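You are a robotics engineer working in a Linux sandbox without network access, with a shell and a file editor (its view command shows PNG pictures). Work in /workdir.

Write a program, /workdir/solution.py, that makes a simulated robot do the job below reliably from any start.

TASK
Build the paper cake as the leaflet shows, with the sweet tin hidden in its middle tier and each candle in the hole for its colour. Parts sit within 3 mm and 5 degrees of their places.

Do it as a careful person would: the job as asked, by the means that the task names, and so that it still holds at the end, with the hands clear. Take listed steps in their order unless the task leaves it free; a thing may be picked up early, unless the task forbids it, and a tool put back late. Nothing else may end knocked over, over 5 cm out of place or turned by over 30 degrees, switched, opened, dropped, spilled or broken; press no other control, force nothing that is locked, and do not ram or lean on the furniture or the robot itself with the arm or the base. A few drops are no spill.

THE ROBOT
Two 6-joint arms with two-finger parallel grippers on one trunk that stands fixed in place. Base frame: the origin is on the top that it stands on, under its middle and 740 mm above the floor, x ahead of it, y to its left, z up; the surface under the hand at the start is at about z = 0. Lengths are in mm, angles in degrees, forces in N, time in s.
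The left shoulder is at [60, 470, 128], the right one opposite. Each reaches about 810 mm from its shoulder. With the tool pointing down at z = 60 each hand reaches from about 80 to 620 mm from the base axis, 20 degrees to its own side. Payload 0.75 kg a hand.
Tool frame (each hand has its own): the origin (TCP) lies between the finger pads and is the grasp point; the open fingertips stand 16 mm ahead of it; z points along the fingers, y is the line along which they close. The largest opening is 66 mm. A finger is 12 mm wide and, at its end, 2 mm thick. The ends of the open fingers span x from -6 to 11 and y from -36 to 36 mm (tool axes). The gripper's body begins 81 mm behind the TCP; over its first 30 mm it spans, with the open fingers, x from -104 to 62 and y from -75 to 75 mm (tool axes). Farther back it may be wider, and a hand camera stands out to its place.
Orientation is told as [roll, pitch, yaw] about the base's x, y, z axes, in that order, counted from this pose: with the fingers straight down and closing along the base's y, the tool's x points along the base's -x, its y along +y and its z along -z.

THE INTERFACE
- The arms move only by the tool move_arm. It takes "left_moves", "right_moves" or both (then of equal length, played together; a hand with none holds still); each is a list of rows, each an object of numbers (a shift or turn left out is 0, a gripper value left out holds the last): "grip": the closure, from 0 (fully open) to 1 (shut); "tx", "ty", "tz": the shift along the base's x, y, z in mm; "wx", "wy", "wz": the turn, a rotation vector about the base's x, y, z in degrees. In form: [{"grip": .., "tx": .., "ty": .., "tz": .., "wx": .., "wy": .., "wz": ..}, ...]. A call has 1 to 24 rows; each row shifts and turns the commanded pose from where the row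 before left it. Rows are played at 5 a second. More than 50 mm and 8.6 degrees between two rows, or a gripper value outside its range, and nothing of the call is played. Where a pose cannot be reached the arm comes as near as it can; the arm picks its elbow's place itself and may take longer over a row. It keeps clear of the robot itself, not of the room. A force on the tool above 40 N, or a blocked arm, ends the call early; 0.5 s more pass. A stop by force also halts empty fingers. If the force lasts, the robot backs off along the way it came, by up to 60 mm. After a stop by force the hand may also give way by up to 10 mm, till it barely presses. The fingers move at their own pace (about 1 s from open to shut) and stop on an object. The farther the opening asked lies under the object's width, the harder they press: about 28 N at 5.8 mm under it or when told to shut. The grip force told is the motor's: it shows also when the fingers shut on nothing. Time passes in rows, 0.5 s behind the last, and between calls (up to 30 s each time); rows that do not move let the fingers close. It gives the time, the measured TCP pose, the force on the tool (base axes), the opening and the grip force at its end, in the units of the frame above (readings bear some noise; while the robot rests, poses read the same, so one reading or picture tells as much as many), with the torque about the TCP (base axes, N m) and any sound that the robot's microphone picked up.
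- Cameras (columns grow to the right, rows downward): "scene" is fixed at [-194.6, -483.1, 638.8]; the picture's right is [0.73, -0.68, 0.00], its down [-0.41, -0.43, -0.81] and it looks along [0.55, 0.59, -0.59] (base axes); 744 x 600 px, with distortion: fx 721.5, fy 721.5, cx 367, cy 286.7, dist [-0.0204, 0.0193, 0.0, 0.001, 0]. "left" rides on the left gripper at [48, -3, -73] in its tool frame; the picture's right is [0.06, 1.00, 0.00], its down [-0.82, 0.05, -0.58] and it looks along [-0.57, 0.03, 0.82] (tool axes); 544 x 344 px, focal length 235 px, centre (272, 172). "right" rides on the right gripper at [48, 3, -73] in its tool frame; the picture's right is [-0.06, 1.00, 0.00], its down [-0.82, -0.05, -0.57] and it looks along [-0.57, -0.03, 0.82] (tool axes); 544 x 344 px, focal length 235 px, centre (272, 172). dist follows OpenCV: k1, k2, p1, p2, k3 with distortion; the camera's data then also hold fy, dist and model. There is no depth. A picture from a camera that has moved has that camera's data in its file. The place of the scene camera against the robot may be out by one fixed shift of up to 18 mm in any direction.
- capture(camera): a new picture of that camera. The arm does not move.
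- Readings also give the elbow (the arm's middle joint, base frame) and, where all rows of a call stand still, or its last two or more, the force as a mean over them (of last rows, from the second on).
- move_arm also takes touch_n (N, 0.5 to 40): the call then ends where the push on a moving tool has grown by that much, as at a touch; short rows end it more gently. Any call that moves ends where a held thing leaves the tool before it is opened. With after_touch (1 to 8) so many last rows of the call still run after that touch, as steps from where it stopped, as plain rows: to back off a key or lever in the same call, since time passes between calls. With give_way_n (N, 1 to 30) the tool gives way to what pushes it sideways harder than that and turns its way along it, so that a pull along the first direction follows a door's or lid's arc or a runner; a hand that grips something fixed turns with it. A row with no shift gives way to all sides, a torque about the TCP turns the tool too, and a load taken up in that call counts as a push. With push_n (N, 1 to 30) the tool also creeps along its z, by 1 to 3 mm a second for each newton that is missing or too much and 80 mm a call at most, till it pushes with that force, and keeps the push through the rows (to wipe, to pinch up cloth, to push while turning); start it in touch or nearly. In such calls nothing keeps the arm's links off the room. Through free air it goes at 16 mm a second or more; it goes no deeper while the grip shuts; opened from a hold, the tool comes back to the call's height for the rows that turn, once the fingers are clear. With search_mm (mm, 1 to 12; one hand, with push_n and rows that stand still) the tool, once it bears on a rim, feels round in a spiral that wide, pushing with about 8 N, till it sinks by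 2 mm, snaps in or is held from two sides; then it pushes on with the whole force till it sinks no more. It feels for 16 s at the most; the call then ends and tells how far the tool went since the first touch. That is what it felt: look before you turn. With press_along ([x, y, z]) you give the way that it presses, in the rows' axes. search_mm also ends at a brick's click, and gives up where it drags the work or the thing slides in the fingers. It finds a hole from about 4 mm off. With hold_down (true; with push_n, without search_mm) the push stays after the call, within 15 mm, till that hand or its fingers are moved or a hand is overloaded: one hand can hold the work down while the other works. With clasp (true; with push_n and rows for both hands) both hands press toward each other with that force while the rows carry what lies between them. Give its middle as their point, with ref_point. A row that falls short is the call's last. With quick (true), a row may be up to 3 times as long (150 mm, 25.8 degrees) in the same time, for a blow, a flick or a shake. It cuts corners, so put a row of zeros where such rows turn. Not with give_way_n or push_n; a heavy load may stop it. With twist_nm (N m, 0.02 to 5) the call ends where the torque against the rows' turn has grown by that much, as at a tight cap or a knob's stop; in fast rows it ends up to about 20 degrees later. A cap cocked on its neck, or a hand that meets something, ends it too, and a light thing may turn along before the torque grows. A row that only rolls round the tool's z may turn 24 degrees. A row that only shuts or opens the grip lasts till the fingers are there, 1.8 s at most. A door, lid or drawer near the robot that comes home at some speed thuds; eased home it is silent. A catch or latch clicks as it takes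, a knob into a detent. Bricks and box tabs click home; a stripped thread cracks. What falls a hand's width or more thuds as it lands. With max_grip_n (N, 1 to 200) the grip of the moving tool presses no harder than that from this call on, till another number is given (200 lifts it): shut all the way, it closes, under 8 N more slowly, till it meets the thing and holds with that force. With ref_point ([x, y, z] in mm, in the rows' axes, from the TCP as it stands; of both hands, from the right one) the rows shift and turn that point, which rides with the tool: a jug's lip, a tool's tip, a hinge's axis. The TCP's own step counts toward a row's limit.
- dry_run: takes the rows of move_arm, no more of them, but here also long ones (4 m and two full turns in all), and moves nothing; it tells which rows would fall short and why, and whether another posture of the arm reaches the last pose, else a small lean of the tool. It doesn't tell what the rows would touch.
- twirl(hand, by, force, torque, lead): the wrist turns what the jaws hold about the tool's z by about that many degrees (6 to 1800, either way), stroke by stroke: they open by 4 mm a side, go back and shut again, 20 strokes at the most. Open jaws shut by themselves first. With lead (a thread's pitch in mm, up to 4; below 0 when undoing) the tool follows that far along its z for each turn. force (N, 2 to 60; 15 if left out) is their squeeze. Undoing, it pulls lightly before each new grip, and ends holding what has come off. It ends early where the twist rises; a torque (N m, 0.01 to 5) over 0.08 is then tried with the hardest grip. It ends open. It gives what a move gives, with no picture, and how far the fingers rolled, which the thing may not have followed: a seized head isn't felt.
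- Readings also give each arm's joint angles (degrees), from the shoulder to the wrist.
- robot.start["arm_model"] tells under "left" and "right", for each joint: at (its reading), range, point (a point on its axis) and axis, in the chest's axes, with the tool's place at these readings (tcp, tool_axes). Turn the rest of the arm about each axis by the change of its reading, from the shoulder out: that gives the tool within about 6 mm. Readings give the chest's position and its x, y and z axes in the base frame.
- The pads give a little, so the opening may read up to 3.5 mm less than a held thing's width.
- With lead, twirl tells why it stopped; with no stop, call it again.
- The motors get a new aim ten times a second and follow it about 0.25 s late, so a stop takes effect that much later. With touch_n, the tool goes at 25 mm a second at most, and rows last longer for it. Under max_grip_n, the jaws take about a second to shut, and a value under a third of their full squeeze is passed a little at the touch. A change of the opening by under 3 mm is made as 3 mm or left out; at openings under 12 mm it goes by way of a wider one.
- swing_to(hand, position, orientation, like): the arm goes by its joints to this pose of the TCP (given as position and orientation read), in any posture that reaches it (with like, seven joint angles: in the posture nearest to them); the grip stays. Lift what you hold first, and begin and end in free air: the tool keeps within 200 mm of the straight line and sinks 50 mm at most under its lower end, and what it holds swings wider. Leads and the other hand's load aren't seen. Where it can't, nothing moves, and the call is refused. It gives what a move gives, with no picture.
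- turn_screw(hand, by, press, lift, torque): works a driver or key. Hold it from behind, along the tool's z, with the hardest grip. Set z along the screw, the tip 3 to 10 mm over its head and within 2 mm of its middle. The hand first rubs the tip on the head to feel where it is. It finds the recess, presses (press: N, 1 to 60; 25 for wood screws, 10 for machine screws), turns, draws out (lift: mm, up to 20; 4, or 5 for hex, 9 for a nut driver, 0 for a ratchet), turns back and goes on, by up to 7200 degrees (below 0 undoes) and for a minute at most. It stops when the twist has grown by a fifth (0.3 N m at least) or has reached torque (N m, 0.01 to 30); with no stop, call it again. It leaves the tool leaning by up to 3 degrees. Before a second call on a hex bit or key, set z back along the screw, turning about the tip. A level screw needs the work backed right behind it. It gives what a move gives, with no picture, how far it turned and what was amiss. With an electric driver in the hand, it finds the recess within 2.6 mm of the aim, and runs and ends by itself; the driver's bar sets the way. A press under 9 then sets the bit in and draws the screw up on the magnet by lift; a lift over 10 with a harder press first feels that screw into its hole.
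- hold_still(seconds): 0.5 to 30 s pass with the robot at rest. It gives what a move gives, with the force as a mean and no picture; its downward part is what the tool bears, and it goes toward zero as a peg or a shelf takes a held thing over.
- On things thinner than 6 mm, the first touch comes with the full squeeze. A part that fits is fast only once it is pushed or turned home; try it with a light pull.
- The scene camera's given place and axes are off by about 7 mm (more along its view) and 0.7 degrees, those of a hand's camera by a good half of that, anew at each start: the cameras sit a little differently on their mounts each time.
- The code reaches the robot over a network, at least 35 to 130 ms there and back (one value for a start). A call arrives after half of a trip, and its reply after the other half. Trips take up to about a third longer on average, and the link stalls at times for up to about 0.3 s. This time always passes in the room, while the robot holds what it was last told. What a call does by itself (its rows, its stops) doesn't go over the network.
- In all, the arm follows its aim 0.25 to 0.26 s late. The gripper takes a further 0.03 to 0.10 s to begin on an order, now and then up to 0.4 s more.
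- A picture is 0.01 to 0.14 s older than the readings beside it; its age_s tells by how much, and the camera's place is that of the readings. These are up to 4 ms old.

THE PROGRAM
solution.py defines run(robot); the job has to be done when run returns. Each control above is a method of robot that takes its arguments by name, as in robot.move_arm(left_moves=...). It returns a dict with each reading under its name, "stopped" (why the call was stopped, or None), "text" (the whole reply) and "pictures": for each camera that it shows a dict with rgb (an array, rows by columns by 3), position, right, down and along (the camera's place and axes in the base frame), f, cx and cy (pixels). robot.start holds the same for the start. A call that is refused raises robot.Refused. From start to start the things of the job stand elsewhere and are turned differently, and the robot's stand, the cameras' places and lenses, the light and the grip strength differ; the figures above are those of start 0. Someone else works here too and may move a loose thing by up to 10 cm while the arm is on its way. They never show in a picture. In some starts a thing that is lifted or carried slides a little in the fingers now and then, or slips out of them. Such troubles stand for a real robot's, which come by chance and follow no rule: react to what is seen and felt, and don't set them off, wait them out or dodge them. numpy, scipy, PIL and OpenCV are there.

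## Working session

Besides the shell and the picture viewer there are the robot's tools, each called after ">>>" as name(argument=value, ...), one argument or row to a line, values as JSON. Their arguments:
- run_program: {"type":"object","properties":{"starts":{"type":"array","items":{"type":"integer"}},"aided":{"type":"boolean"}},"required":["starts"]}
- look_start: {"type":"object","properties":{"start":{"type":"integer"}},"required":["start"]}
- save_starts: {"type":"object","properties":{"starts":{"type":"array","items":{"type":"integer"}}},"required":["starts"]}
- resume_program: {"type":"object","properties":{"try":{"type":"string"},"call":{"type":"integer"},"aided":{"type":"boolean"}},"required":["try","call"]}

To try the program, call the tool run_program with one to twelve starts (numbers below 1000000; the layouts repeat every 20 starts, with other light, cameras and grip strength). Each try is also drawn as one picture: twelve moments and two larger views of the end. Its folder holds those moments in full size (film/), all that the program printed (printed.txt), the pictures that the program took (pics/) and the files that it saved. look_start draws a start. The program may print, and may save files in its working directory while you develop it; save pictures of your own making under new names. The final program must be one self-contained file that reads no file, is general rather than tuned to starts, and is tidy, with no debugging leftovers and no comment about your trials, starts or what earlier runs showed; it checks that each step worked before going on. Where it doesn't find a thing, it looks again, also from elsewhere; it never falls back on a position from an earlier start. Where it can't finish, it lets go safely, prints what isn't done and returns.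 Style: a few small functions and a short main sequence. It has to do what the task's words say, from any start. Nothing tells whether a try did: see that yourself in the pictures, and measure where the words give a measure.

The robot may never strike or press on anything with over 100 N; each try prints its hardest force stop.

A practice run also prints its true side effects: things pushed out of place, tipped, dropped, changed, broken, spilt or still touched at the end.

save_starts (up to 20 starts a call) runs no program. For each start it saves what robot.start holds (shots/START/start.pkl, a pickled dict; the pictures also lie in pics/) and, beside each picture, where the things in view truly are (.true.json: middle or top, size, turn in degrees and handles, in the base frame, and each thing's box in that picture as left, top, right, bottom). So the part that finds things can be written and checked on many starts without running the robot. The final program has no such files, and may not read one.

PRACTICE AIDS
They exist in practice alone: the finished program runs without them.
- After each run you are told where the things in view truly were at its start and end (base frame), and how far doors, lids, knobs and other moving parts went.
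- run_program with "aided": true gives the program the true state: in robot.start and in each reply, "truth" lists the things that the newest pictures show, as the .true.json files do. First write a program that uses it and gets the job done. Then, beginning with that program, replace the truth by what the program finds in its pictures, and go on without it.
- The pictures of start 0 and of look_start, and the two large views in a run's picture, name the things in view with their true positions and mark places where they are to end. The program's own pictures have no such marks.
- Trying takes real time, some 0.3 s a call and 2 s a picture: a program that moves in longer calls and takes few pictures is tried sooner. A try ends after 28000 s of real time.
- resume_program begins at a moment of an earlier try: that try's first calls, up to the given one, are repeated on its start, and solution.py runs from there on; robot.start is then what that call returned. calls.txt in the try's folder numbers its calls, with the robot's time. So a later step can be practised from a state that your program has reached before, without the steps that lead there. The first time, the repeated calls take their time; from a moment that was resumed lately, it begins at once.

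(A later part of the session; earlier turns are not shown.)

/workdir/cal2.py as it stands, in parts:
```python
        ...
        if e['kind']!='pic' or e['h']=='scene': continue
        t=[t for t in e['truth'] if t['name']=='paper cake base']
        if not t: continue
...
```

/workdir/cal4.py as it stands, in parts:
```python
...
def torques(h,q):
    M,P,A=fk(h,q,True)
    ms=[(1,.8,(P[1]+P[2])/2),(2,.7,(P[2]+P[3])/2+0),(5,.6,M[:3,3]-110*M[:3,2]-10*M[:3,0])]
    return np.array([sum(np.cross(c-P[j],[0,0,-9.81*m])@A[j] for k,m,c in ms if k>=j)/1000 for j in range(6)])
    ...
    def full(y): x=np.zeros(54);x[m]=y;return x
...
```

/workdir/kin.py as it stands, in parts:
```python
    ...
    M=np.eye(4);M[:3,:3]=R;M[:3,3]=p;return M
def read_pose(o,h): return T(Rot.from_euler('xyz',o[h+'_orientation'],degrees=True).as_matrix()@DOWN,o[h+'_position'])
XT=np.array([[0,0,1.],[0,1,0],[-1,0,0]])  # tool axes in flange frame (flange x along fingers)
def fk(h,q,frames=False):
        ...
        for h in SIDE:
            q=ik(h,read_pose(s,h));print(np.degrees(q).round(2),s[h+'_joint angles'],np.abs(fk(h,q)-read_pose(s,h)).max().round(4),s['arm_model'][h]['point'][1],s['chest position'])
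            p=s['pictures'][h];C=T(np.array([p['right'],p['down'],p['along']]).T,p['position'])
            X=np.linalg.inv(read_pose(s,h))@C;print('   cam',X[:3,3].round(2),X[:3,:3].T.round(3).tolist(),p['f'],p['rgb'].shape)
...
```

```bash
mkdir -p /workdir/src; cd /workdir/src; cat > a_geom.py <<'E'
import itertools
from collections import namedtuple

import cv2
import numpy as np
from scipy.spatial.transform import Rotation

norm = np.linalg.norm
UP = np.array([0.0, 0.0, 1.0])


class Trouble(Exception):
    """A step went wrong in a way that a fresh look may put right."""


# ---------------------------------------------------------------- poses and arm kinematics

def spin(axis, angle):
    """Rotation matrices about a coordinate axis (0, 1 or 2), one for each angle in radians."""
    i, j = (axis + 1) % 3, (axis + 2) % 3
    turn = np.zeros(np.shape(angle) + (3, 3))
    turn[..., axis, axis] = 1
    turn[..., i, i] = turn[..., j, j] = np.cos(angle)
    turn[..., j, i] = np.sin(angle)
    turn[..., i, j] = -turn[..., j, i]
    return turn


def frame(turn=np.eye(3), place=(0, 0, 0)):
    pose = np.zeros(np.broadcast_shapes(np.shape(turn)[:-2], np.shape(place)[:-1]) + (4, 4))
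    pose[..., :3, :3], pose[..., :3, 3], pose[..., 3, 3] = turn, place, 1
    return pose


def inverse(pose):
    back = np.swapaxes(pose[..., :3, :3], -1, -2)
    return frame(back, -(back @ pose[..., :3, 3:])[..., 0])


def apply(pose, points):
    return np.asarray(points, float) @ np.swapaxes(pose[..., :3, :3], -1, -2) + (
        pose[:3, 3] if pose.ndim == 2 else pose[..., None, :3, 3])


def shifted(pose, by):
    return frame(place=by) @ pose


def to_pose(six):
    """A pose from a rotation vector in degrees and a shift; to_six is the reverse."""
    return frame(Rotation.from_rotvec(six[:3], degrees=True).as_matrix(), six[3:])


def to_six(pose):
    return np.concatenate([Rotation.from_matrix(pose[..., :3, :3]).as_rotvec(degrees=True), pose[..., :3, 3]], -1)


def unit(vectors):
    return vectors / (norm(vectors, axis=-1, keepdims=True) + 1e-9)


def ramp(value, low, high):
    return np.clip((value - low) / (high - low), 0, 1)


TOOL_DOWN = np.diag([-1.0, 1.0, -1.0])
UPPER_ARM, FOREARM, HAND = np.array([59.55, 0, 300]), 300, 200
JOINT_LOW = np.radians([-140, -80, 33, -160, 16, -160])
JOINT_HIGH = np.radians([140, 63, 165, 160, 116, 160])


def forward(shoulder, joints):
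    """Tool pose and elbow for joints (waist, shoulder, elbow, forearm roll, wrist pitch, wrist roll)."""
    q = np.moveaxis(joints, -1, 0)
    upper = spin(2, q[0]) @ spin(1, q[1])
    fore = upper @ spin(1, q[2] - np.pi / 2)
    tool = fore @ spin(0, q[3]) @ spin(1, q[4] + np.pi / 2) @ spin(2, q[5])
    elbow = shoulder + upper @ UPPER_ARM
    return frame(tool, elbow + FOREARM * fore[..., 0] + HAND * tool[..., 2]), elbow


def backward(shoulder, pose):
    """Joints for a tool pose, elbow up and wrist bent down. Out of reach gives a straight elbow."""
    wrist = pose[..., :3, 3] - HAND * pose[..., :3, 2] - shoulder
    upper, crank = norm(UPPER_ARM), np.arctan2(UPPER_ARM[0], UPPER_ARM[2])
    bend = np.arccos(np.clip(((wrist ** 2).sum(-1) - upper ** 2 - FOREARM ** 2) / (2 * upper * FOREARM), -1, 1))
    waist = np.arctan2(wrist[..., 1], wrist[..., 0])
    lean = (np.arctan2(norm(wrist[..., :2], axis=-1), wrist[..., 2])
            - np.arctan2(FOREARM * np.sin(bend), upper + FOREARM * np.cos(bend)))
    rest = np.swapaxes(spin(2, waist) @ spin(1, lean + bend - np.pi / 2), -1, -2) @ pose[..., :3, :3]
    return np.stack([waist, lean - crank, bend + crank, np.arctan2(rest[..., 1, 2], -rest[..., 2, 2]),
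                     np.arccos(np.clip(rest[..., 0, 2], -1, 1)), np.arctan2(rest[..., 0, 1], -rest[..., 0, 0])], -1)


def within_limits(joints):
    return ((joints > JOINT_LOW) & (joints < JOINT_HIGH)).all(-1)


def leaning(heading, lean, roll=0.0):
    """Tool axes with the fingers leaning from straight down toward a heading (radians)."""
    return spin(2, heading) @ spin(1, -np.asarray(lean)) @ spin(2, roll) @ TOOL_DOWN
E
cd /workdir; python3 - <<'E'
import sys;sys.path[:0]=['/workdir','/workdir/src']
import kin, a_geom as g, numpy as np
q=np.array([.3,.2,1.2,-.5,.9,2.]);S=np.array([60,470,128.])
M=g.forward(S,q)[0];print(np.abs(M-kin.fk('left',q)).max(),g.backward(S,M),g.backward(S,g.forward(S,np.array([q,q*.9]))[0]))
E
```

```text
1.1368683772161603e-13 [ 0.3  0.2  1.2 -0.5  0.9  2. ] [[ 0.3   0.2   1.2  -0.5   0.9   2.  ]
 [ 0.27  0.18  1.08 -0.45  0.81  1.8 ]]
```

```bash
cd /workdir/src; cat > b_parts.py <<'E'


# ---------------------------------------------------------------- what the things look like

# Paints as (hue, hue tolerance, least saturation, most saturation); pale ones count by their brightness.
PAINTS = {
    "red": (0, 11, 0.5, 1), "orange": (26, 8, 0.6, 1), "yellow": (52, 9, 0.5, 1), "green": (125, 25, 0.28, 1),
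    "blue": (220, 18, 0.4, 1), "purple": (272, 18, 0.35, 1), "pink": (333, 13, 0.25, 0.62),
    "teal": (160, 22, 0.22, 1), "lilac": (272, 28, 0.15, 0.6), "gold": (42, 8, 0.68, 1),
    "crimson": (349, 13, 0.5, 1), "pale": (0, 360, -1, 0.24),
}
CANDLES = ("red", "orange", "yellow", "green", "blue", "purple", "pink")
PAINT_TABLE = np.array(list(PAINTS.values()), float)

Tube = namedtuple("Tube", "radius low high side cap bore", defaults=[0.0])


def edge(points, tangent, inward, facing, paint):
    """Samples of an edge: place, direction, the way into the painted face, that face's normal, its paint."""
    columns = np.broadcast_arrays(points, tangent, inward, facing)
    return np.hstack(columns + type(columns)([np.full((len(points), 1), list(PAINTS).index(paint))]))


def spokes(count):
    return spin(2, np.arange(count) * 2 * np.pi / count)[..., 0]


def circle(centre, radius, paint, count, painted_inside=True):
    out = spokes(count)
    return edge(centre + radius * out, np.cross(UP, out), -out if painted_inside else out, UP, paint)


def polygon(corners, facing, paint, count):
    """The edges of a flat face whose corners run anticlockwise about its normal."""
    steps = (np.arange(count)[:, None] + 1) / (count + 1)
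    return np.vstack([edge(a + steps * (b - a), unit(b - a), np.cross(facing, unit(b - a)), facing, paint)
                      for a, b in zip(corners, np.roll(corners, -1, 0))])


class Shape:
    """A thing made of coaxial tubes on its z axis, plus any further edges."""

    def __init__(self, name, tubes=(), marks=()):
        self.name, self.tubes = name, list(tubes)
        edges = list(marks)
        for tube in self.tubes:
            out = spokes(int(np.clip(tube.radius * 1.5, 16, 48)))
            along = np.cross(UP, out)
            for height, facing in ((tube.low, -UP), (tube.high, UP)):
                rim = tube.radius * out + height * UP
                if tube.side:
                    edges.append(edge(rim, along, -facing, out, tube.side))
                if tube.cap:
                    edges.append(edge(rim, along, -out, facing, tube.cap))
                if tube.cap and tube.bore:
                    edges.append(edge(tube.bore * out + height * UP, along, out, facing, tube.cap))
        self.edges = np.vstack(edges)

    def outline(self, eye):
        """The edges that face an eye, with the tubes' side contours."""
        edges = [self.edges[(unit(eye - self.edges[:, :3]) * self.edges[:, 9:12]).sum(1) > 0.15]]
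        for tube in self.tubes:
            if tube.side and norm(eye[:2]) > 2 * tube.radius:
                heights = np.linspace(tube.low, tube.high, int((tube.high - tube.low) / 3) + 4)[1:-1, None]
                for side in (1, -1):
                    out = spin(2, np.arctan2(eye[1], eye[0]) + side * np.arccos(tube.radius / norm(eye[:2])))[:, 0]
                    edges.append(edge(tube.radius * out + heights * UP, UP, -out, out, tube.side))
        return np.vstack(edges)

    def hides(self, points, eye, slack=0.3):
        """Which of the points the tubes hide from an eye; all in this shape's own frame."""
        hidden = np.zeros(len(points), bool)
        ray = eye - points + 1e-6
        nearest = -(points[:, :2] * ray[:, :2]).sum(1) / (ray[:, :2] ** 2).sum(1)
        for tube in self.tubes:
            ends = (np.array([[tube.low + slack], [tube.high - slack]]) - points[:, 2]) / ray[:, 2]
            enter, leave = np.clip(ends.min(0), 0, 1), np.clip(ends.max(0), 0, 1)
            least, first, last = (norm(points[:, :2] + t[:, None] * ray[:, :2], axis=1)
                                  for t in (np.clip(nearest, enter, leave), enter, leave))
            hidden |= (leave > enter) & (least < tube.radius - slack) & (np.maximum(first, last) > tube.bore + slack)
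        return hidden


BOARD_TOP, TIER_TOP, BOSS_TOP = 12.0, 60.2, 68.0
CANDLE_HOLES = {paint: spin(2, np.radians(210 - 40 * k)) @ [66, 0, TIER_TOP] for k, paint in enumerate(CANDLES)}
SQUARE = np.array([[1, 1, 0], [-1, 1, 0], [-1, -1, 0], [1, -1, 0]], float)
ROSE_HOLES = 80 * SQUARE + BOARD_TOP * UP
CAKE = Shape("cake base", [Tube(79.9, BOARD_TOP, TIER_TOP, None, "pale"), Tube(43.5, TIER_TOP, BOSS_TOP, None, None)],
             [circle(hole, 11.9, paint, 10) for paint, hole in CANDLE_HOLES.items()]
             + [circle(hole, 6.0, paint, 12, False) for paint, hole in CANDLE_HOLES.items()]
             + [circle(hole, 3.9, "pale", 10, False) for hole in ROSE_HOLES]
             + [polygon(100.2 * SQUARE + BOARD_TOP * UP, UP, "pale", 14)])
E
cat > c_vision.py <<'E'


# ---------------------------------------------------------------- seeing

def likeness(rgb, paints):
    """How much each colour looks like a paint (rows of PAINT_TABLE), from 0 to 1."""
    hue, saturation, value = np.moveaxis(cv2.cvtColor(np.maximum(rgb, 1e-3), cv2.COLOR_RGB2HSV), -1, 0)
    middle, tolerance, least, most = np.moveaxis(np.asarray(paints, np.float32), -1, 0)
    off = np.abs((hue - middle + 180) % 360 - 180)
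    return (ramp(off, 1.5 * tolerance, 0.7 * tolerance) * ramp(saturation, least - 0.12, least + 0.04)
            * ramp(saturation, most + 0.1, most) * np.where(least < 0, ramp(value, 0.15, 1), ramp(value, 0.06, 0.14)))


class Picture:
    """A hand camera's picture. Its place follows the arm's calibration as that gets better."""

    def __init__(self, arm, shot):
        self.arm, self.joints = arm, arm.read.copy()
        self.focal, self.centre = shot["f"], np.array([shot["cx"], shot["cy"]])
        self.rgb = cv2.GaussianBlur(shot["rgb"].astype(np.float32) / 255, (0, 0), 0.6) * arm.gains
        self.size = np.array(self.rgb.shape[1::-1])
        self.fingers = self.finger_mask()
        self.maps = {}

    def finger_mask(self):
        bright, dim = self.rgb.max(2), self.rgb.min(2)
        dark = ((bright < 0.27) & (bright - dim < 0.07)).astype(np.uint8)
        dark[:int(self.centre[1] * 0.65)] = 0
        _, labels = cv2.connectedComponents(cv2.morphologyEx(dark, cv2.MORPH_OPEN, np.ones((3, 3), np.uint8)))
        joined = np.isin(labels, labels[-1][labels[-1] > 0])
        return cv2.dilate(joined.astype(np.uint8), np.ones((7, 7), np.uint8)) > 0

    @property
    def camera(self):
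        return self.arm.camera(self.joints)

    def pixels(self, seen):
        return seen[..., :2] / np.maximum(seen[..., 2:], 1) * self.focal + self.centre

    def look_up(self, pixels):
        """Array indices of pixels, and whether they show the room rather than a finger or nothing."""
        inside = ((pixels > 3) & (pixels < self.size - 4)).all(-1)
        whole = np.where(inside[..., None], pixels + 0.5, 0).astype(int)
        index = whole[..., 1], whole[..., 0]
        return index, inside & ~self.fingers[index]

    def paint_map(self, paint):
        if paint not in self.maps:
            self.maps[paint] = likeness(self.rgb, PAINTS[paint]).astype(np.float16)
        return self.maps[paint]

    def match(self, shape, pose, reach, others):
        """Seeks a shape's edges near their places. Rows: point, plane it has to lie in (scaled to pixels), found."""
        camera = self.camera
        eye = apply(inverse(pose), camera[:3, 3])
        edges = shape.outline(eye)
        to_camera = inverse(camera) @ pose
        seen = apply(to_camera, edges[:, :3])
        keep = self.look_up(self.pixels(seen))[1] & (seen[:, 2] > 30) & ~shape.hides(edges[:, :3], eye)
        for other, at in others:
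            keep &= ~other.hides(apply(inverse(at) @ pose, edges[:, :3]), apply(inverse(at), camera[:3, 3]), -0.7)
        edges, seen = edges[keep], seen[keep]
        if not len(edges):
            return np.zeros((0, 8))
        start = self.pixels(seen)
        along, inward = (self.pixels(seen + 0.1 * edges[:, k:k + 3] @ to_camera[:3, :3].T) - start for k in (3, 6))
        out = unit(along)[:, ::-1] * [1, -1]
        out *= -np.sign((out * inward).sum(1, keepdims=True))
        steps = np.arange(-reach - 2.5, reach + 2.6, 0.5)
        line = (start[:, None] + steps[:, None] * out[:, None]).astype(np.float32)
        colours = cv2.remap(self.rgb, line[..., 0], line[..., 1], cv2.INTER_CUBIC, borderMode=cv2.BORDER_REPLICATE)
        painted = likeness(colours, PAINT_TABLE[edges[:, 12].astype(int), None])
        contrast = norm(colours[:, 5:-3] - colours[:, 3:-5], axis=2)
        inner, outer, steps = painted[:, :-8], painted[:, 8:], steps[4:-4]
        peak = (contrast[:, 1:-1] >= contrast[:, :-2]) & (contrast[:, 1:-1] >= contrast[:, 2:])
        score = (contrast * np.maximum(inner - 0.75 * outer, 0) * np.exp(-0.5 * (steps / reach) ** 2))[:, 1:-1] * peak
        row, best = np.arange(len(edges)), score.argmax(1) + 1
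        before, top, after = (contrast[row, best + k] for k in (-1, 0, 1))
        offset = steps[best] + 0.25 * np.clip((after - before) / np.maximum(2 * top - before - after, 1e-5), -1, 1)
        found = start + offset[:, None] * out
        good = (score.max(1) > 0.003) & (top > 0.03) & (inner[row, best] > 0.25) & self.look_up(found)[1]
        plane = np.c_[out * self.focal, -((found - self.centre) * out).sum(1)] / seen[:, 2:] @ camera[:3, :3].T
        return np.c_[edges[:, :3], plane, plane @ camera[:3, 3], good]


Fit = namedtuple("Fit", "pose information share count")


def fit(shape, pose, pictures, doubt, reaches=(6, 3, 2), others=()):
    """Lays a shape's edges onto the pictures. doubt: how far the given pose may be out (3 turns, 3 shifts)."""
    given, prior = pose, 1 / np.square(doubt)
    for reach in reaches:
        rows = np.vstack([picture.match(shape, pose, reach, others) for picture in pictures])
        points, planes, levels = np.split(rows[rows[:, 7] > 0, :7], [3, 6], axis=1)
        for scale in np.maximum(reach * np.array([0.5, 0.3, 0.2, 0.2]), 0.4):
            miss = (apply(pose, points) * planes).sum(1) - levels[:, 0]
            local = planes @ pose[:3, :3]
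            slope = np.c_[np.radians(np.cross(points, local)), local]
            weighted = slope.T / (1 + (miss / scale) ** 2) / 0.5 ** 2
            information = weighted @ slope
            pull = weighted @ miss + prior * to_six(inverse(given) @ pose)
            pose = pose @ to_pose(-np.linalg.solve(information + np.diag(prior), pull))
    count = int((np.abs(miss) < 0.9).sum())
    return Fit(pose, information, count / max(len(rows), 1), count)


def guess_cake(picture):
    """The likeliest poses of the cake, from where its coloured flowers show on the plane of its top."""
    cell, margin = 3, 26
    xs, ys = np.arange(60, 720, cell), np.arange(-420, 420, cell)
    plane = np.stack(np.broadcast_arrays(xs[:, None], ys, TIER_TOP), -1)
    index, shown = picture.look_up(picture.pixels(apply(inverse(picture.camera), plane)))
    blur = lambda paint, width: cv2.GaussianBlur(picture.paint_map(paint)[index] * np.float32(shown), (0, 0), width / cell)
    spots = {paint: np.sqrt(np.maximum(blur(paint, 7) - blur(paint, 18), 0)) for paint in CANDLES}
    guesses = []
    for yaw in np.radians(np.arange(0, 360, 5)):
        score = 0
        for paint, hole in CANDLE_HOLES.items():
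            i, j = np.round(spin(2, yaw)[:2] @ hole / cell).astype(int) + margin
            score = score + spots[paint][i:i + len(xs) - 2 * margin, j:j + len(ys) - 2 * margin]
        i, j = np.unravel_index(score.argmax(), score.shape)
        guesses.append((score[i, j], yaw, xs[i + margin], ys[j + margin]))
    return [frame(spin(2, yaw), [x, y, 0]) for _, yaw, x, y in sorted(guesses, reverse=True)[:3]]
E
cat > d_arm.py <<'E'


# ---------------------------------------------------------------- an arm

CAMERA_TURNS = {"left": [-28.09, -26.44, 83.55], "right": [-26.88, -28.51, 90.12]}
DEAD_BAND = np.radians([0.27, 0.62, 0.36, 0.12, 0.07, 0.27])


class Arm:
    """One arm. Its joints truly stand a fixed offset from their readings; poses here are true ones."""

    def __init__(self, robot, side):
        self.robot, self.side, self.sign = robot, side, 1 if side == "left" else -1
        self.shoulder = np.array(robot.start["arm_model"][side]["point"][1]) + [0, 0, 128]
        self.mount = to_pose(CAMERA_TURNS[side] + [47.7, -2.9 * self.sign, -73.3])
        self.errors = np.zeros(12)  # six joint offsets in degrees, then the camera's turn and shift on its mount
        self.gains = np.ones(3, np.float32)
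        self.take_readings(robot.start)
        self.slack = np.zeros(6)  # where each command lies in its joint's dead band
        self.aim = self.read - self.sag(self.read)

    def take_readings(self, reply):
        turn = Rotation.from_euler("xyz", reply[self.side + "_orientation"], degrees=True).as_matrix()
        self.read = backward(self.shoulder, frame(turn @ TOOL_DOWN, reply[self.side + "_position"]))
        self.opening = reply[self.side + "_opening"]

    @property
    def joints(self):
        return self.read + np.radians(self.errors[:6])

    @property
    def pose(self):
        return forward(self.shoulder, self.joints)[0]

    def camera(self, read, errors=None):
        errors = self.errors if errors is None else errors
        return forward(self.shoulder, read + np.radians(errors[:6]))[0] @ to_pose(errors[6:]) @ self.mount

    def look(self):
        return Picture(self, self.robot.capture(camera=self.side)["pictures"][self.side])

    def sag(self, joints):
        """How far gravity bends each joint past its command."""
        tool, elbow = forward(self.shoulder, joints)
        out = spin(2, joints[0])[:, 0]
        wrist, hand = tool[:3, 3] - HAND * tool[:3, 2], tool[:3, 3] - 110 * tool[:3, 2]
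        roll_axis = unit(wrist - elbow)
        pitch_axis = unit(np.cross(roll_axis, tool[:3, 2]))
        twist = np.cross(UP, hand - wrist)
        return np.radians([0, out @ (3.0 * elbow + 0.7 * wrist + 1.3 * hand - 5.0 * self.shoulder),
                           out @ (0.7 * wrist + 1.3 * hand - 2.0 * elbow),
                           9 * twist @ roll_axis, 3 * twist @ pitch_axis, 0]) / 1000

    def play(self, path, grip=None, rest=1, **options):
        """Follows true joint positions, one a row, leading each joint by its dead band. Tells why it stopped."""
        steps, at, slack = [], self.read, self.slack
        for target in np.asarray(path) - np.radians(self.errors[:6]):
            slack = np.where(np.abs(target - at) > 2e-4, np.sign(target - at) * DEAD_BAND, slack)
            steps.append((target + slack - self.sag(target), slack))
            at = target
        steps += steps[-1:] * rest
        for first in range(0, len(steps), 24):
            part = steps[first:first + 24]
            poses = forward(self.shoulder, np.array([self.aim] + [aim for aim, _ in part]))[0]
            turns = Rotation.from_matrix(poses[1:, :3, :3] @ np.swapaxes(poses[:-1, :3, :3], 1, 2))
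            moves = np.c_[np.diff(poses[:, :3, 3], axis=0), turns.as_rotvec(degrees=True)]
            rows = [dict(zip(("tx", "ty", "tz", "wx", "wy", "wz"), move)) for move in moves.tolist()]
            if grip is not None:
                rows[0]["grip"] = grip
            reply = self.robot.move_arm(**{self.side + "_moves": rows}, **options)
            self.take_readings(reply)
            self.aim, self.slack = part[-1]
            if reply["stopped"]:
                self.slack = np.zeros(6)
                break
        self.aim = self.read + self.slack - self.sag(self.read)
        return reply["stopped"]

    def pace(self, waypoints, speed):
        """Rows through the waypoints (joints) at about speed mm a row, easing off at the end."""
        fine = np.vstack([np.linspace(a, b, 30) for a, b in zip([self.joints] + list(waypoints), waypoints)])
        poses = forward(self.shoulder, fine)[0]
        step = np.maximum(norm(np.diff(poses[:, :3, 3], axis=0), axis=1),
                          5 * norm(to_six(inverse(poses[:-1]) @ poses[1:])[:, :3], axis=1))
        gone = np.r_[0, np.cumsum(step + 1e-6)]
        left, marks = 0.0, []
        while left < gone[-1] - 0.3:
            marks.insert(0, gone[-1] - left)
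            left += min(speed, 1.5 + 1.2 * left, 0.3 * speed + 0.6 * (gone[-1] - left))
        return np.stack([np.interp(marks or gone[-1:], gone, column) for column in fine.T], 1)

    def move(self, waypoints, speed=26, **options):
        stopped = self.play(self.pace(waypoints, speed), **options)
        if stopped:
            raise Trouble(f"the {self.side} arm stopped: {stopped}")

    def line(self, pose, speed=14, **options):
        """Moves the tool straight to a pose."""
        start = self.pose
        six = to_six(inverse(start) @ pose)
        self.move(backward(self.shoulder, np.array([start @ to_pose(six * t) for t in np.linspace(0, 1, 7)[1:]])),
                  speed, **options)

    def set_opening(self, width, **options):
        reply = self.robot.move_arm(**{self.side + "_moves": [{"grip": float(np.clip(1 - width / 66, 0, 1))}]}, **options)
        self.take_readings(reply)
E
cat > e_calib.py <<'E'


# ---------------------------------------------------------------- calibration on the cake

Sighting = namedtuple("Sighting", "arm joints cake_in_camera weight")
ERROR_DOUBT = np.array([2.0, 1.0, 1.0, 3.0, 3.0, 3.0, 0.3, 0.3, 0.3, 4.0, 4.0, 4.0])


def sight_cake(picture, guesses, reaches, others=()):
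    """The cake's pose as this one picture shows it, or None."""
    best = max((fit(CAKE, guess, [picture], [4, 4, 4, 15, 15, 15], reaches, others) for guess in guesses),
               key=lambda found: found.count)
    if best.count < 60 or best.share < 0.55:
        return None
    spread = 2 * np.linalg.inv(best.information + 1e-3 * np.eye(6)) + np.diag([0.03] * 3 + [0.15] * 3) ** 2
    return Sighting(picture.arm, picture.joints, inverse(picture.camera) @ best.pose,
                    np.linalg.cholesky(np.linalg.inv(spread)).T)


def calibrate(arms, sightings, cake):
    """Fits both arms' errors and the cake's place to all sightings. Returns the cake's pose."""
    def cake_at(values):
        return frame(spin(2, np.radians(values[0])), values[1:])

    def misses(values):
        found = np.zeros((len(sightings), 6))
        for k, (arm, rows, joints, seen) in enumerate(groups):
            if rows:
                found[rows] = to_six(inverse(cake_at(values[24:])) @ arm.camera(joints, values[12 * k:12 * k + 12]) @ seen)
        return (weights @ found[..., None])[..., 0]

    groups = []
    for arm in arms:
        rows = [k for k, sighting in enumerate(sightings) if sighting.arm is arm]
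        groups.append((arm, rows, np.array([sightings[k].joints for k in rows]),
                       np.array([sightings[k].cake_in_camera for k in rows])))
    weights = np.array([sighting.weight for sighting in sightings])
    values = np.r_[arms[0].errors, arms[1].errors, np.degrees(np.arctan2(cake[1, 0], cake[0, 0])), cake[:3, 3]]
    prior = 1 / np.r_[ERROR_DOUBT, ERROR_DOUBT, 1e4, 1e4, 1e4, CAKE_Z] ** 2
    for scale in (1000, 30, 5, 4, 4):
        miss = misses(values)
        slope = np.stack([(misses(values + 1e-3 * step) - miss).ravel() / 1e-3 for step in np.eye(28)], 1)
        weighted = slope.T / np.repeat(1 + (miss ** 2).sum(1) / scale ** 2, 6)
        values = values - np.linalg.solve(weighted @ slope + np.diag(prior), weighted @ miss.ravel() + prior * values)
    arms[0].errors, arms[1].errors = values[:12], values[12:24]
    calibrate.miss = miss
    return cake_at(values[24:])
CAKE_Z = 3
E
cd ..; cat > build.sh <<'E'
#!/bin/bash
cd /workdir; cat src/[a-y]_*.py > core.py
E
chmod +x build.sh; ./build.sh; cat > t1.py <<'E'
from core import *
import core,pickle,time,sys
np.set_printoptions(precision=2,suppress=True,linewidth=170)
class Fake: pass
for s in (0,4,8):
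    r=Fake();r.start=pickle.load(open(f'shots/{s}/start.pkl','rb'))
    arms={h:Arm(r,h) for h in('left','right')};S=[];t=time.time();bad=0;sh=[]
    for e in pickle.load(open(f'runs/004_start{s}/log.pkl','rb')):
        if e['kind']!='pic' or e['h']=='scene': continue
        a=arms[e['h']];a.take_readings(e['o']);p=Picture(a,e['pic'])
        G=guess_cake(p);x=sight_cake(p,G,(12,8,4,2,2))
        if x is None: bad+=1;continue
        S.append(x);g=G[0]
    print(s,len(S),bad,time.time()-t)
    for cz in (5,.01):
        core.CAKE_Z=cz;t=time.time()
        cake=calibrate(list(arms.values()),S,g);print(cake[:3,3],np.degrees(np.arctan2(cake[1,0],cake[0,0])),'chi',np.percentile(norm(calibrate.miss,axis=1),[20,50,80,95]),time.time()-t)
        for a in arms.values(): print('   ',a.errors)
        E=np.array([to_six(inverse(cake)@x.arm.camera(x.joints)@x.cake_in_camera) for x in S]);print('   ',np.median(np.abs(E),0))
E
python3 t1.py
```

```text
0 66 0 5.311784982681274
[396.85  47.15  -0.06] -94.78159675225513 chi [1.45 2.21 2.86 9.79] 0.038251399993896484
    [ 0.23  0.03 -0.12  1.03  2.55  0.86  0.19 -0.09  0.01  2.21 -2.18  5.05]
    [-0.89 -0.32  0.34  3.48  0.08  3.44 -0.16  0.06  0.03  5.31 -0.11 -5.31]
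    [0.09 0.07 0.04 0.12 0.15 0.18]
[396.83  47.15  -0.  ] -94.78088829094263 chi [1.45 2.21 2.85 9.78] 0.038300514221191406
    [ 0.23  0.03 -0.12  1.03  2.56  0.85  0.19 -0.09  0.01  2.21 -2.18  5.03]
    [-0.89 -0.32  0.34  3.48  0.09  3.44 -0.16  0.06  0.03  5.31 -0.11 -5.33]
    [0.09 0.07 0.04 0.12 0.15 0.18]
4 63 2 5.038862228393555
[300.97  48.16  -0.05] 175.61351997222795 chi [2.52 3.62 5.22 6.76] 0.03916025161743164
    [ 2.6  -0.45 -0.42 -5.49  3.26  0.82 -0.15 -0.37  0.01 -0.29  5.99 -2.19]
    [ 1.74  0.67 -0.08 -4.16 -0.25 -0.01  0.11 -0.2  -0.   -4.91 -0.22  7.44]
    [0.11 0.21 0.04 0.3  0.21 0.25]
[300.96  48.16  -0.  ] 175.61289566123796 chi [2.53 3.64 5.21 6.73] 0.038646697998046875
    [ 2.59 -0.45 -0.43 -5.49  3.26  0.82 -0.15 -0.37  0.01 -0.29  5.99 -2.21]
    [ 1.74  0.67 -0.08 -4.16 -0.25 -0.01  0.11 -0.2  -0.   -4.91 -0.22  7.42]
    [0.11 0.21 0.04 0.3  0.21 0.25]
8 65 0 5.329066753387451
[344.7   48.29  -0.21] -4.39320515421301 chi [1.53 2.15 2.91 3.77] 0.04027748107910156
    [-0.64 -0.    0.19  0.75 -1.46  3.61 -0.12  0.29  0.04  1.91  2.63 -0.06]
    [-0.5  -0.16 -0.11  0.49  1.    1.85  0.04 -0.12  0.02  4.75 -3.07  3.67]
    [0.06 0.11 0.04 0.13 0.14 0.16]
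[344.66  48.27  -0.  ] -4.393687382410521 chi [1.57 2.11 2.93 3.73] 0.04040122032165527
    [-0.65 -0.01  0.18  0.75 -1.44  3.61 -0.12  0.29  0.04  1.91  2.63 -0.13]
    [-0.5  -0.17 -0.12  0.49  1.01  1.86  0.04 -0.11  0.02  4.76 -3.07  3.59]
    [0.06 0.11 0.04 0.13 0.15 0.16]
```

```bash
cd /workdir; cat > t2.py <<'E'
from core import *
import core,pickle,time,sys,os
from cal4 import torques
np.set_printoptions(precision=2,suppress=True,linewidth=190)
class Fake: pass
for s in (0,4,8):
    r=Fake();r.start=pickle.load(open(f'shots/{s}/start.pkl','rb'))
    arms={h:Arm(r,h) for h in('left','right')};S=[];QC=[]
    for e in pickle.load(open(f'runs/004_start{s}/log.pkl','rb')):
        if e['kind']!='pic' or e['h']=='scene': continue
        a=arms[e['h']];a.take_readings(e['o']);p=Picture(a,e['pic'])
        x=sight_cake(p,guess_cake(p),(12,8,4,2,2))
        if x is not None:
            S.append(x);c=e['pic'];C=frame(Rotation.from_matrix(np.array([c['right'],c['down'],c['along']]).T).as_matrix(),c['position'])
            QC.append(backward(a.shoulder,C@inverse(a.mount)))
    t=[t for t in e['truth'] if t['name']=='paper cake base'][0];cake=frame(spin(2,np.radians(t['yaw'])),t['centre'][:2]+[0])
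    names=['off']*6+['mount']*6+['tilt']*2+['shift']*3+['sag']*6+['len']*3+['back']*6
    sig=np.r_[ERROR_DOUBT,.5,.5,3,3,3,0.01,.2,.3,1,1,1,2,2,2,[.5]*6]
    for mode in('tcp','cam'):
      for use in ([],['sag'],['tilt'],['shift'],['len'],['back'],['tilt','shift'],['tilt','shift','sag','len']):
        out=[];tot=0
        for h,a in arms.items():
            K=[k for k,x in enumerate(S) if x.arm is a];Q=np.array([S[k].joints if mode=='tcp' else QC[k] for k in K]);TQ=np.array([torques(h,q) for q in Q])
            Z=np.array([S[k].cake_in_camera for k in K]);W=np.array([S[k].weight for k in K])
            m=np.array([n in use+['off','mount'] for n in names]+[True]*3);sg=np.r_[sig,.3,.3,.3]
            def f(x):
                q=Q+np.radians(x[:6]+x[17:23]*TQ+x[26:32]*np.tanh(TQ/.03));M,E=forward(np.zeros(3),q);Wr=M[:,:3,3]-200*M[:,:3,2]
                M[:,:3,3]+=x[23]*unit(E)+x[24]*unit(Wr-E)+x[25]*spin(2,q[:,0])[...,1]
                C=frame(place=a.shoulder)@to_pose(np.r_[x[12:14],0,x[14:17]])@M@to_pose(x[6:12])@a.mount
                return (W@to_six(inverse(cake@to_pose([0,0,*x[32:35],0]))@C@Z)[...,None])[...,0]
            x=np.zeros(35)
            for sc in(1000,30,5,4,4):
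                r0=f(x);J=np.stack([(f(x+1e-3*e)-r0).ravel()/1e-3 for e in np.eye(35)[m]],1);Jw=J.T/np.repeat(1+(r0**2).sum(1)/sc**2,6)
                x[m]-=np.linalg.solve(Jw@J+np.diag(sg[m]**-2),Jw@r0.ravel()+x[m]/sg[m]**2)
            c=(16*np.log1p((f(x)**2).sum(1)/16)).sum()+((x/sg)**2).sum()
            out.append('%s %.0f %s'%(h[0],c,x[12:32][m[12:32]]))
        if mode=='cam' or len(use) in(0,4): print(s,mode,use,*out)
E
python3 t2.py
```

```text
0 tcp [] l 610 [] r 103 []
0 tcp ['tilt', 'shift', 'sag', 'len'] l 388 [-0.16  0.37  4.38 -0.62 -1.    0.   -0.07 -0.18 -0.31 -0.33  0.13  0.13 -0.2  -0.92] r 78 [-0.02 -0.    0.55 -2.27  0.41  0.    0.01  0.01 -0.22 -0.13  0.22  0.22  0.34 -0.28]
0 cam [] l 649 [] r 102 []
0 cam ['sag'] l 481 [ 0.   -0.12  0.   -0.96 -0.18  0.05] r 81 [ 0.    0.02  0.   -0.13 -0.07  0.3 ]
0 cam ['tilt'] l 610 [-0.33  0.17] r 96 [ 0.23 -0.18]
0 cam ['shift'] l 456 [ 7.04 -1.1  -0.79] r 75 [ 0.07 -2.09  0.95]
0 cam ['len'] l 476 [1.08 3.1  0.2 ] r 85 [-0.35 -0.63  0.45]
0 cam ['back'] l 643 [ 0.    0.03 -0.05 -0.02 -0.04 -0.02] r 96 [ 0.   -0.07  0.06 -0.02 -0.02  0.02]
0 cam ['tilt', 'shift'] l 410 [ 0.11  0.51  6.31 -1.82 -1.08] r 69 [ 0.22 -0.18  0.24 -2.21  0.64]
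0 cam ['tilt', 'shift', 'sag', 'len'] l 377 [ 0.02  0.48  5.18 -0.57 -0.72  0.   -0.07 -0.1  -0.42 -0.28  0.07  0.09 -0.04 -0.7 ] r 59 [ 0.09 -0.05 -0.08 -2.78  0.77  0.    0.02  0.04 -0.09  0.14  0.29  0.15  0.49  0.64]
4 tcp [] l 253 [] r 494 []
4 tcp ['tilt', 'shift', 'sag', 'len'] l 107 [-0.65  0.17  4.53  1.22 -0.45  0.    0.08 -0.12  0.32  0.43  0.12 -1.17  0.91 -0.23] r 87 [-0.31 -0.7   2.35  2.49 -0.73  0.   -0.01  0.02 -0.15 -0.23  0.18 -0.2  -0.31  0.66]
4 cam [] l 241 [] r 463 []
4 cam ['sag'] l 236 [ 0.    0.01 -0.09 -0.07  0.24 -0.18] r 406 [ 0.   -0.06 -0.37 -0.9   0.58  0.55]
4 cam ['tilt'] l 114 [-0.52  0.27] r 137 [-0.33 -0.7 ]
4 cam ['shift'] l 230 [ 5.39  2.8  -0.66] r 423 [-0.69  2.74  0.64]
4 cam ['len'] l 205 [0.25 0.17 2.61] r 357 [1.4  1.08 4.11]
4 cam ['back'] l 239 [ 0.   -0.07 -0.11 -0.01  0.   -0.05] r 430 [ 0.    0.2  -0.08 -0.09 -0.05  0.05]
4 cam ['tilt', 'shift'] l 99 [-0.62  0.22  4.2   2.05 -1.43] r 83 [-0.47 -0.64  1.69  1.89  0.18]
4 cam ['tilt', 'shift', 'sag', 'len'] l 91 [-0.59  0.2   4.68  0.96 -1.92  0.    0.05 -0.09  0.09  0.11  0.22 -0.76  0.48  0.2 ] r 70 [-0.37 -0.65  2.08  2.05 -0.14  0.   -0.02 -0.07 -0.05 -0.1   0.02 -0.11 -0.26  0.94]
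8 tcp [] l 130 [] r 216 []
8 tcp ['tilt', 'shift', 'sag', 'len'] l 63 [ 0.02 -0.2  -1.77  1.23  0.57  0.   -0.   -0.16 -0.05  0.11  0.42 -0.02  0.25 -0.01] r 77 [ 0.25  0.35  0.8   1.21  0.8   0.    0.03 -0.04  0.38  0.24  0.53 -0.23  0.18 -0.1 ]
8 cam [] l 102 [] r 195 []
8 cam ['sag'] l 99 [ 0.    0.01  0.15  0.02 -0.13  0.01] r 193 [ 0.   -0.01 -0.04 -0.05 -0.04  0.56]
8 cam ['tilt'] l 86 [ 0.03 -0.14] r 54 [0.08 0.48]
8 cam ['shift'] l 96 [-1.05  0.27  0.12] r 190 [ 1.36 -0.16  0.57]
8 cam ['len'] l 95 [-0.35 -0.48 -0.21] r 180 [-0.07  0.23 -1.11]
8 cam ['back'] l 101 [ 0.    0.    0.05 -0.   -0.01  0.  ] r 194 [ 0.   -0.04 -0.03 -0.   -0.12  0.03]
8 cam ['tilt', 'shift'] l 80 [ 0.01 -0.14 -0.73  0.46  0.17] r 45 [-0.03  0.54 -0.17  0.81  0.81]
8 cam ['tilt', 'shift', 'sag', 'len'] l 75 [ 0.   -0.17 -0.77  0.25  0.26  0.   -0.01  0.08  0.02 -0.05  0.24 -0.12 -0.36  0.44] r 40 [-0.08  0.6   0.01  0.9   0.38  0.    0.   -0.07 -0.11 -0.03  0.4  -0.07  0.13  0.36]
```

```bash
cd /workdir; python3 - <<'E'
import re
s=open('src/a_geom.py').read()
s=s.replace('def forward(shoulder, joints):\n    """Tool pose and elbow for joints (waist, shoulder, elbow, forearm roll, wrist pitch, wrist roll)."""','def forward(joints):\n    """Tool pose and elbow from the shoulder. Joints: waist, shoulder, elbow, forearm roll, wrist pitch, wrist roll."""')
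s=s.replace('elbow = shoulder + upper @ UPPER_ARM','elbow = upper @ UPPER_ARM').replace('def backward(shoulder, pose):','def backward(pose):').replace(' - HAND * pose[..., :3, 2] - shoulder',' - HAND * pose[..., :3, 2]')
open('src/a_geom.py','w').write(s)
s=open('src/d_arm.py').read()
s=s.replace("self.errors = np.zeros(12)  # six joint offsets in degrees, then the camera's turn and shift on its mount","self.errors = np.zeros(18)  # six joint offsets, then how the camera and the shoulder sit (see to_pose)")
s=s.replace('backward(self.shoulder, frame(turn @ TOOL_DOWN, reply[self.side + "_position"]))','backward(frame(turn @ TOOL_DOWN, reply[self.side + "_position"] - self.shoulder))')
s=s.replace('''        return forward(self.shoulder, self.joints)[0]
''','''        return self.base @ forward(self.joints)[0]

    @property
    def base(self):
        return shifted(to_pose(self.errors[12:]), self.shoulder)

    def solve(self, poses):
        return backward(inverse(self.base) @ poses)
''')
s=s.replace('''        return forward(self.shoulder, read + np.radians(errors[:6]))[0] @ to_pose(errors[6:]) @ self.mount''','''        tool = to_pose(errors[12:]) @ forward(read + np.radians(errors[:6]))[0]
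        return shifted(tool @ to_pose(errors[6:12]) @ self.mount, self.shoulder)''')
s=s.replace('forward(self.shoulder, ','forward(').replace(' - 5.0 * self.shoulder','').replace('backward(self.shoulder, np.array([start','self.solve(np.array([start')
open('src/d_arm.py','w').write(s)
s=open('src/e_calib.py').read()
s=s.replace('4.0, 4.0, 4.0])','4.0, 4.0, 4.0, 0.4, 0.4, 0.01, 2.5, 2.5, 1.5])').replace('values[24:]','values[36:]').replace('12 * k:12 * k + 12','18 * k:18 * k + 18').replace('np.eye(28)','np.eye(39)').replace('values[:12], values[12:24]','values[:18], values[18:36]')
s=s.replace('values[0])), values[1:])','values[0])), [*values[1:], 0])').replace('cake[:3, 3]]','cake[:2, 3]]').replace(', CAKE_Z]',']').replace('CAKE_Z = 3\n','')
open('src/e_calib.py','w').write(s)
E
./build.sh; sed -i 's/for cz in (5,.01)/for cz in (5,)/' t1.py; python3 t1.py; python3 - <<'E'
import json,numpy as np
np.set_printoptions(precision=0,suppress=True)
for s,bl,tl in [(0,(393,240),(454,62)),(1,(182,333),(86,182))]:
    c=json.load(open(f'/workdir/shots/{s}/pics/000_scene.json'));p=np.array(c['position'])
    def ray(u,v): return np.array(c['along'])+(u-c['cx'])/c['f']*np.array(c['right'])+(v-c['cy'])/c['f']*np.array(c['down'])
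    d=ray(*bl);b=p-d*p[2]/d[2];d=ray(*tl);print(b,p+d*(b[1]-p[1])/d[1])
    if s==1: d=ray(276,58);print(p+d*(b[1]-380-p[1])/d[1])
E
```

```text
0 66 0 5.571566820144653
[394.84  47.38   0.  ] -94.6750520173717 chi [1.16 1.66 2.45 6.61] 0.06752490997314453
    [-0.09 -0.32 -0.16  1.18  2.62  0.5   0.1  -0.04  0.    2.09 -2.63  4.83 -0.02  0.44 -0.   -0.07  1.62 -1.08]
    [-0.64 -0.06  0.34  3.49  0.02  3.58 -0.19  0.05  0.04  5.3  -0.12 -5.04  0.17 -0.11 -0.    0.07 -1.62  0.8 ]
    [0.05 0.04 0.03 0.11 0.14 0.14]
4 63 2 5.507618427276611
[299.09  47.88   0.  ] 175.1504535355002 chi [1.18 1.62 2.18 2.59] 0.06643414497375488
    [ 2.19 -0.1  -0.48 -5.23  3.29  0.91 -0.22 -0.29  0.01 -0.41  5.92 -2.62 -0.55  0.24  0.    0.38  1.07 -0.6 ]
    [ 1.83  0.7  -0.13 -3.83 -0.23  0.59  0.01 -0.14  0.01 -5.12 -0.    7.03 -0.33 -0.71  0.   -0.38 -1.07 -0.26]
    [0.03 0.03 0.03 0.12 0.13 0.09]
8 65 0 5.531580448150635
[344.91  48.36   0.  ] -4.160865112066094 chi [0.93 1.35 1.76 2.71] 0.06605839729309082
    [-0.6   0.09  0.22  0.7  -1.5   3.42 -0.1   0.28  0.03  1.9   2.56  0.02  0.02 -0.18 -0.   -0.11 -0.04  0.52]
    [-0.53 -0.37 -0.15  0.39  1.03  1.51  0.13 -0.14  0.02  4.75 -3.08  3.81  0.02  0.49 -0.    0.11  0.04  0.25]
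    [0.04 0.03 0.03 0.09 0.11 0.1 ]
[519. 215.   0.] [641. 215. 266.]
[554. 259.   0.] [706. 259. 253.]
[ 676. -121.  284.]
```

```bash
cd /workdir; cat > exp.py <<'E'
from core import *
import core,pickle
np.set_printoptions(precision=2,suppress=True,linewidth=170)
rad=np.radians
BOX=np.array([[x,y,z] for x in(-104,62) for y in(-75,75) for z in(-81,-125)]+[[0,y,16] for y in(-36,36)])
LOG=[]
def park(a): a.move([a.solve(frame(leaning(rad(-30*a.sign),0),[300,380*a.sign,260]))])
def snap(a,tag=''):
    o=a.robot.capture(camera=a.side);shot=o['pictures'][a.side];p=Picture(a,shot)
    LOG.append(dict(tag=tag,side=a.side,shot=shot,read=a.read.copy(),opening=a.opening,truth=o.get('truth'),all={b.side:(b.read.copy(),b.opening) for b in ARMS}));return p
def save(cake): pickle.dump(dict(log=LOG,cake=cake,errors={a.side:a.errors for a in ARMS}),open('log.pkl','wb'))
def setup(robot,n=9):
    global ARMS
    L,R=ARMS=[Arm(robot,'left'),Arm(robot,'right')]
    t=[t for t in robot.start['truth'] if t['name']=='paper cake base'][0];cake=frame(spin(2,rad(t['yaw'])),t['centre'][:2]+[0]);tc=cake.copy()
    rng=np.random.default_rng(0);S=[];park(R)
    for a in ARMS:
        N=3000;Rm=leaning(rad(-a.sign*rng.uniform(10,100,N)),rad(rng.uniform(-10,50,N)),rad(rng.uniform(-180,180,N)))
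        view=Rm@unit(np.array([-.3,0,.95]));P=frame(Rm,cake[:3,3]+[0,0,50]-view*rng.uniform(190,280,(N,1))-Rm@[48,0,-73]);Q=a.solve(P)
        def ok(Q):
            B=apply(a.base@forward(Q)[0],BOX);return (B[...,2].min(-1)>110)&(B[...,0]<cake[0,3]+85+.45*B[...,2]).all(-1)&(B[...,0].min(-1)>90)
        Q=Q[within_limits(Q)&ok(Q)&(view[:,2]<-.6)];far=np.full(len(Q),1e9)
        for k in range(n):
            far=np.minimum(far,norm((Q-a.joints)*[4,2,2,2,2,.6],axis=1))
            for i in np.argsort(-far):
                if ok(np.linspace(a.joints,Q[i],12)[1:]).all(): break
            a.move([Q[i]]);p=snap(a,'tour');x=sight_cake(p,guess_cake(p),(12,8,4,2,2))
            if x: S.append(x);cake=calibrate(ARMS,S,cake)
        park(a)
    print('cake',cake[:3,3],tc[:3,3],'chi',norm(calibrate.miss,axis=1));print(L.errors,R.errors,sep='\n')
    return L,R,cake,cake[:3,3]-tc[:3,3],S
def things(robot,off):
    T={}
    for t in robot.start['truth']: T.setdefault(t['name'],np.array(t['centre'])+off)
    return T
def goto(a,Rm,p): a.move([a.solve(frame(Rm,p))])
def look_from(a,target,heading,lean,dist,roll=0,tag='',line=False):
    Rm=leaning(rad(heading),rad(lean),rad(roll));P=frame(Rm,target-Rm@unit(np.array([-.35,0,.94]))*dist-Rm@[48,0,-73])
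    assert within_limits(a.solve(P)),(tag,np.degrees(a.solve(P)))
    a.line(P,25) if line else a.move([a.solve(P)])
    return snap(a,tag)
E
cat > solution.py <<'E'
import sys; sys.path.insert(0,'/workdir')
from exp import *
def run(robot):
    L,R,cake,off,S=setup(robot);T=things(robot,off)
    try:
        show=np.array([220,0,200.])
        def pick(a,Rm,p,force=10,w=66):
            goto(a,Rm,p+[0,0,110]);a.set_opening(w);a.line(frame(Rm,p+[0,0,25]));a.line(frame(Rm,p),6);print('at',a.pose[:3,3]-p);a.line(frame(Rm,p),6);print('at',a.pose[:3,3]-p);snap(a,'pre')
            a.set_opening(0,max_grip_n=force);print('opening',a.opening);snap(a,'grasp');a.line(frame(Rm,p+[0,0,110]));snap(a,'lift')
        def put(a,Rm,p,w=66):
            goto(a,Rm,p+[0,0,110]);a.line(frame(Rm,p+[0,0,25]));a.line(frame(Rm,p),6);a.set_opening(w);a.line(frame(Rm,p+[0,0,110]))
        for name,dz in(('tier lid',27),('top tier',36)):
            p=T[name].copy();p[2]=dz;Rm=leaning(0,0)
            pick(L,Rm,p)
            goto(L,leaning(rad(-90),0),show)
            look_from(R,show-[0,0,10],90,55,170,tag=name+' side')
            goto(L,leaning(rad(-90),rad(50)),show);look_from(R,show+[0,8,-8],90,70,150,tag=name+' under')
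            park(R);put(L,Rm,p)
        # bare gripper
        goto(L,leaning(rad(-90),0),show);look_from(R,show+[0,0,40],90,55,230,tag='grip')
        goto(L,leaning(rad(0),0),show);snap(R,'grip');L.set_opening(12);snap(R,'grip');snap(L,'own12')
        goto(L,leaning(rad(-90),0),show);snap(R,'grip');L.set_opening(66)
        goto(L,leaning(rad(-90),0,rad(-100)),show);snap(R,'grip');park(R);park(L)
        for name,dz,hd in(('yellow paper candle',60,45),('star topper',62,90)):
            p=T[name].copy();p[2]=dz;Rm=leaning(rad(hd),rad(35))
            pick(R,Rm,p,w=35)
            goto(R,leaning(rad(0),rad(35)),show);look_from(L,show-[0,0,20],-90,55,150,tag=name+' side')
            goto(R,leaning(rad(90),rad(35)),show);snap(L,name+' front')
            goto(R,leaning(rad(90),rad(70)),show);snap(L,name+' under');park(L);put(R,Rm,p,35)
        p=T['paper rose'].copy();p[2]=19;Rm=leaning(rad(70),rad(25))
        pick(R,Rm,p,w=50)
        goto(R,leaning(rad(0),rad(25)),show);look_from(L,show-[0,0,5],-90,55,140,tag='rose side')
        goto(R,leaning(rad(90),rad(25)),show);snap(L,'rose front')
        goto(R,leaning(rad(90),rad(70)),show);snap(L,'rose under');park(L);put(R,Rm,p,50);park(R)
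    finally: save(cake)
E
```

```text
(no output)
```

>>> run_program(
  starts=[0],
  aided=true,
)

```text
start 0: the program ran to its end; ended at 481 s after 192 calls; force stops 1, the hardest at 41 N; side effects: none; picture: runs/005_start0/film.png
truly, at the start (base frame, mm): paper cake base middle [400.0, 44.0, 34.0], turned -95.0 degrees; middle tier drum middle [430.0, 247.0, 29.0], turned -95.0 degrees; sweet tin middle [418.0, 389.0, 17.0], turned 56.0 degrees; tier lid middle [296.0, 258.0, 20.0], turned -95.0 degrees; top tier middle [307.0, 374.0, 27.0], turned -95.0 degrees; star topper middle [445.0, -308.0, 45.0], turned -91.0 degrees; red paper candle middle [447.0, -200.0, 46.0], turned -91.0 degrees; orange paper candle middle [361.0, -252.0, 46.0], turned -91.0 degrees; yellow paper candle middle [363.0, -144.0, 46.0], turned -91.0 degrees; green paper candle middle [446.0, -254.0, 46.0], turned -91.0 degrees; blue paper candle middle [360.0, -306.0, 46.0], turned -91.0 degrees; purple paper candle middle [448.0, -146.0, 46.0], turned -91.0 degrees; pink paper candle middle [362.0, -198.0, 46.0], turned -91.0 degrees; paper rose middle [189.0, -86.0, 12.0], turned -24.0 degrees; paper rose middle [251.0, -151.0, 21.0], turned -65.0 degrees; paper rose middle [332.0, -314.0, 20.0], turned -19.0 degrees
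truly, at the end (base frame, mm): paper cake base middle [400.0, 44.0, 34.0], turned -95.0 degrees; middle tier drum middle [430.0, 247.0, 29.0], turned -95.0 degrees; sweet tin middle [418.0, 389.0, 17.0], turned 56.0 degrees; tier lid middle [300.0, 256.0, 20.0], turned -95.0 degrees; top tier middle [306.0, 374.0, 27.0], turned -98.0 degrees; star topper middle [444.0, -309.0, 45.0], turned -90.0 degrees; red paper candle middle [445.0, -201.0, 46.0], turned -90.0 degrees; orange paper candle middle [360.0, -254.0, 46.0], turned -90.0 degrees; yellow paper candle middle [367.0, -139.0, 60.0], turned -86.0 degrees; green paper candle middle [445.0, -255.0, 46.0], turned -90.0 degrees; blue paper candle middle [359.0, -308.0, 46.0], turned -90.0 degrees; purple paper candle middle [445.0, -147.0, 46.0], turned -90.0 degrees; pink paper candle middle [361.0, -200.0, 46.0], turned -90.0 degrees; paper rose middle [187.0, -87.0, 12.0], turned -23.0 degrees; paper rose middle [249.0, -154.0, 21.0], turned -62.0 degrees; paper rose middle [331.0, -316.0, 20.0], turned -18.0 degrees
cake [394.91  47.76   0.  ] [400.  44.   0.] chi [2.05 3.52 2.1  1.18 0.89 4.8  2.37 2.08 1.34 1.34 1.95 2.18 1.88 1.52 1.06 0.93 1.26 0.77]
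[-0.05 -0.44 -0.06  1.09  2.55  0.42  0.09 -0.05  0.    2.22 -2.87  5.24  0.2   0.35 -0.   -0.06  1.69 -0.21]
[-0.62  0.01  0.24  3.47  0.03  3.46 -0.17  0.05  0.03  5.3  -0.06 -4.98  0.23 -0.06 -0.    0.06 -1.69  0.53]
at [-0.48 -0.3   6.73]
at [ 0.75 -0.95  6.47]
opening 60.5
at [-0.44 -1.89 -0.  ]
at [0.67 0.2  1.11]
opening 53.0
at [2.03 3.39 5.52]
at [2.97 1.67 5.07]
opening 10.9
at [-0.02 -0.74 -0.75]
at [ 0.03 -0.01  1.15]
opening 7.4
at [ 0.13 -1.19  0.63]
at [-0.85 -0.64 -0.15]
opening 25.7
```

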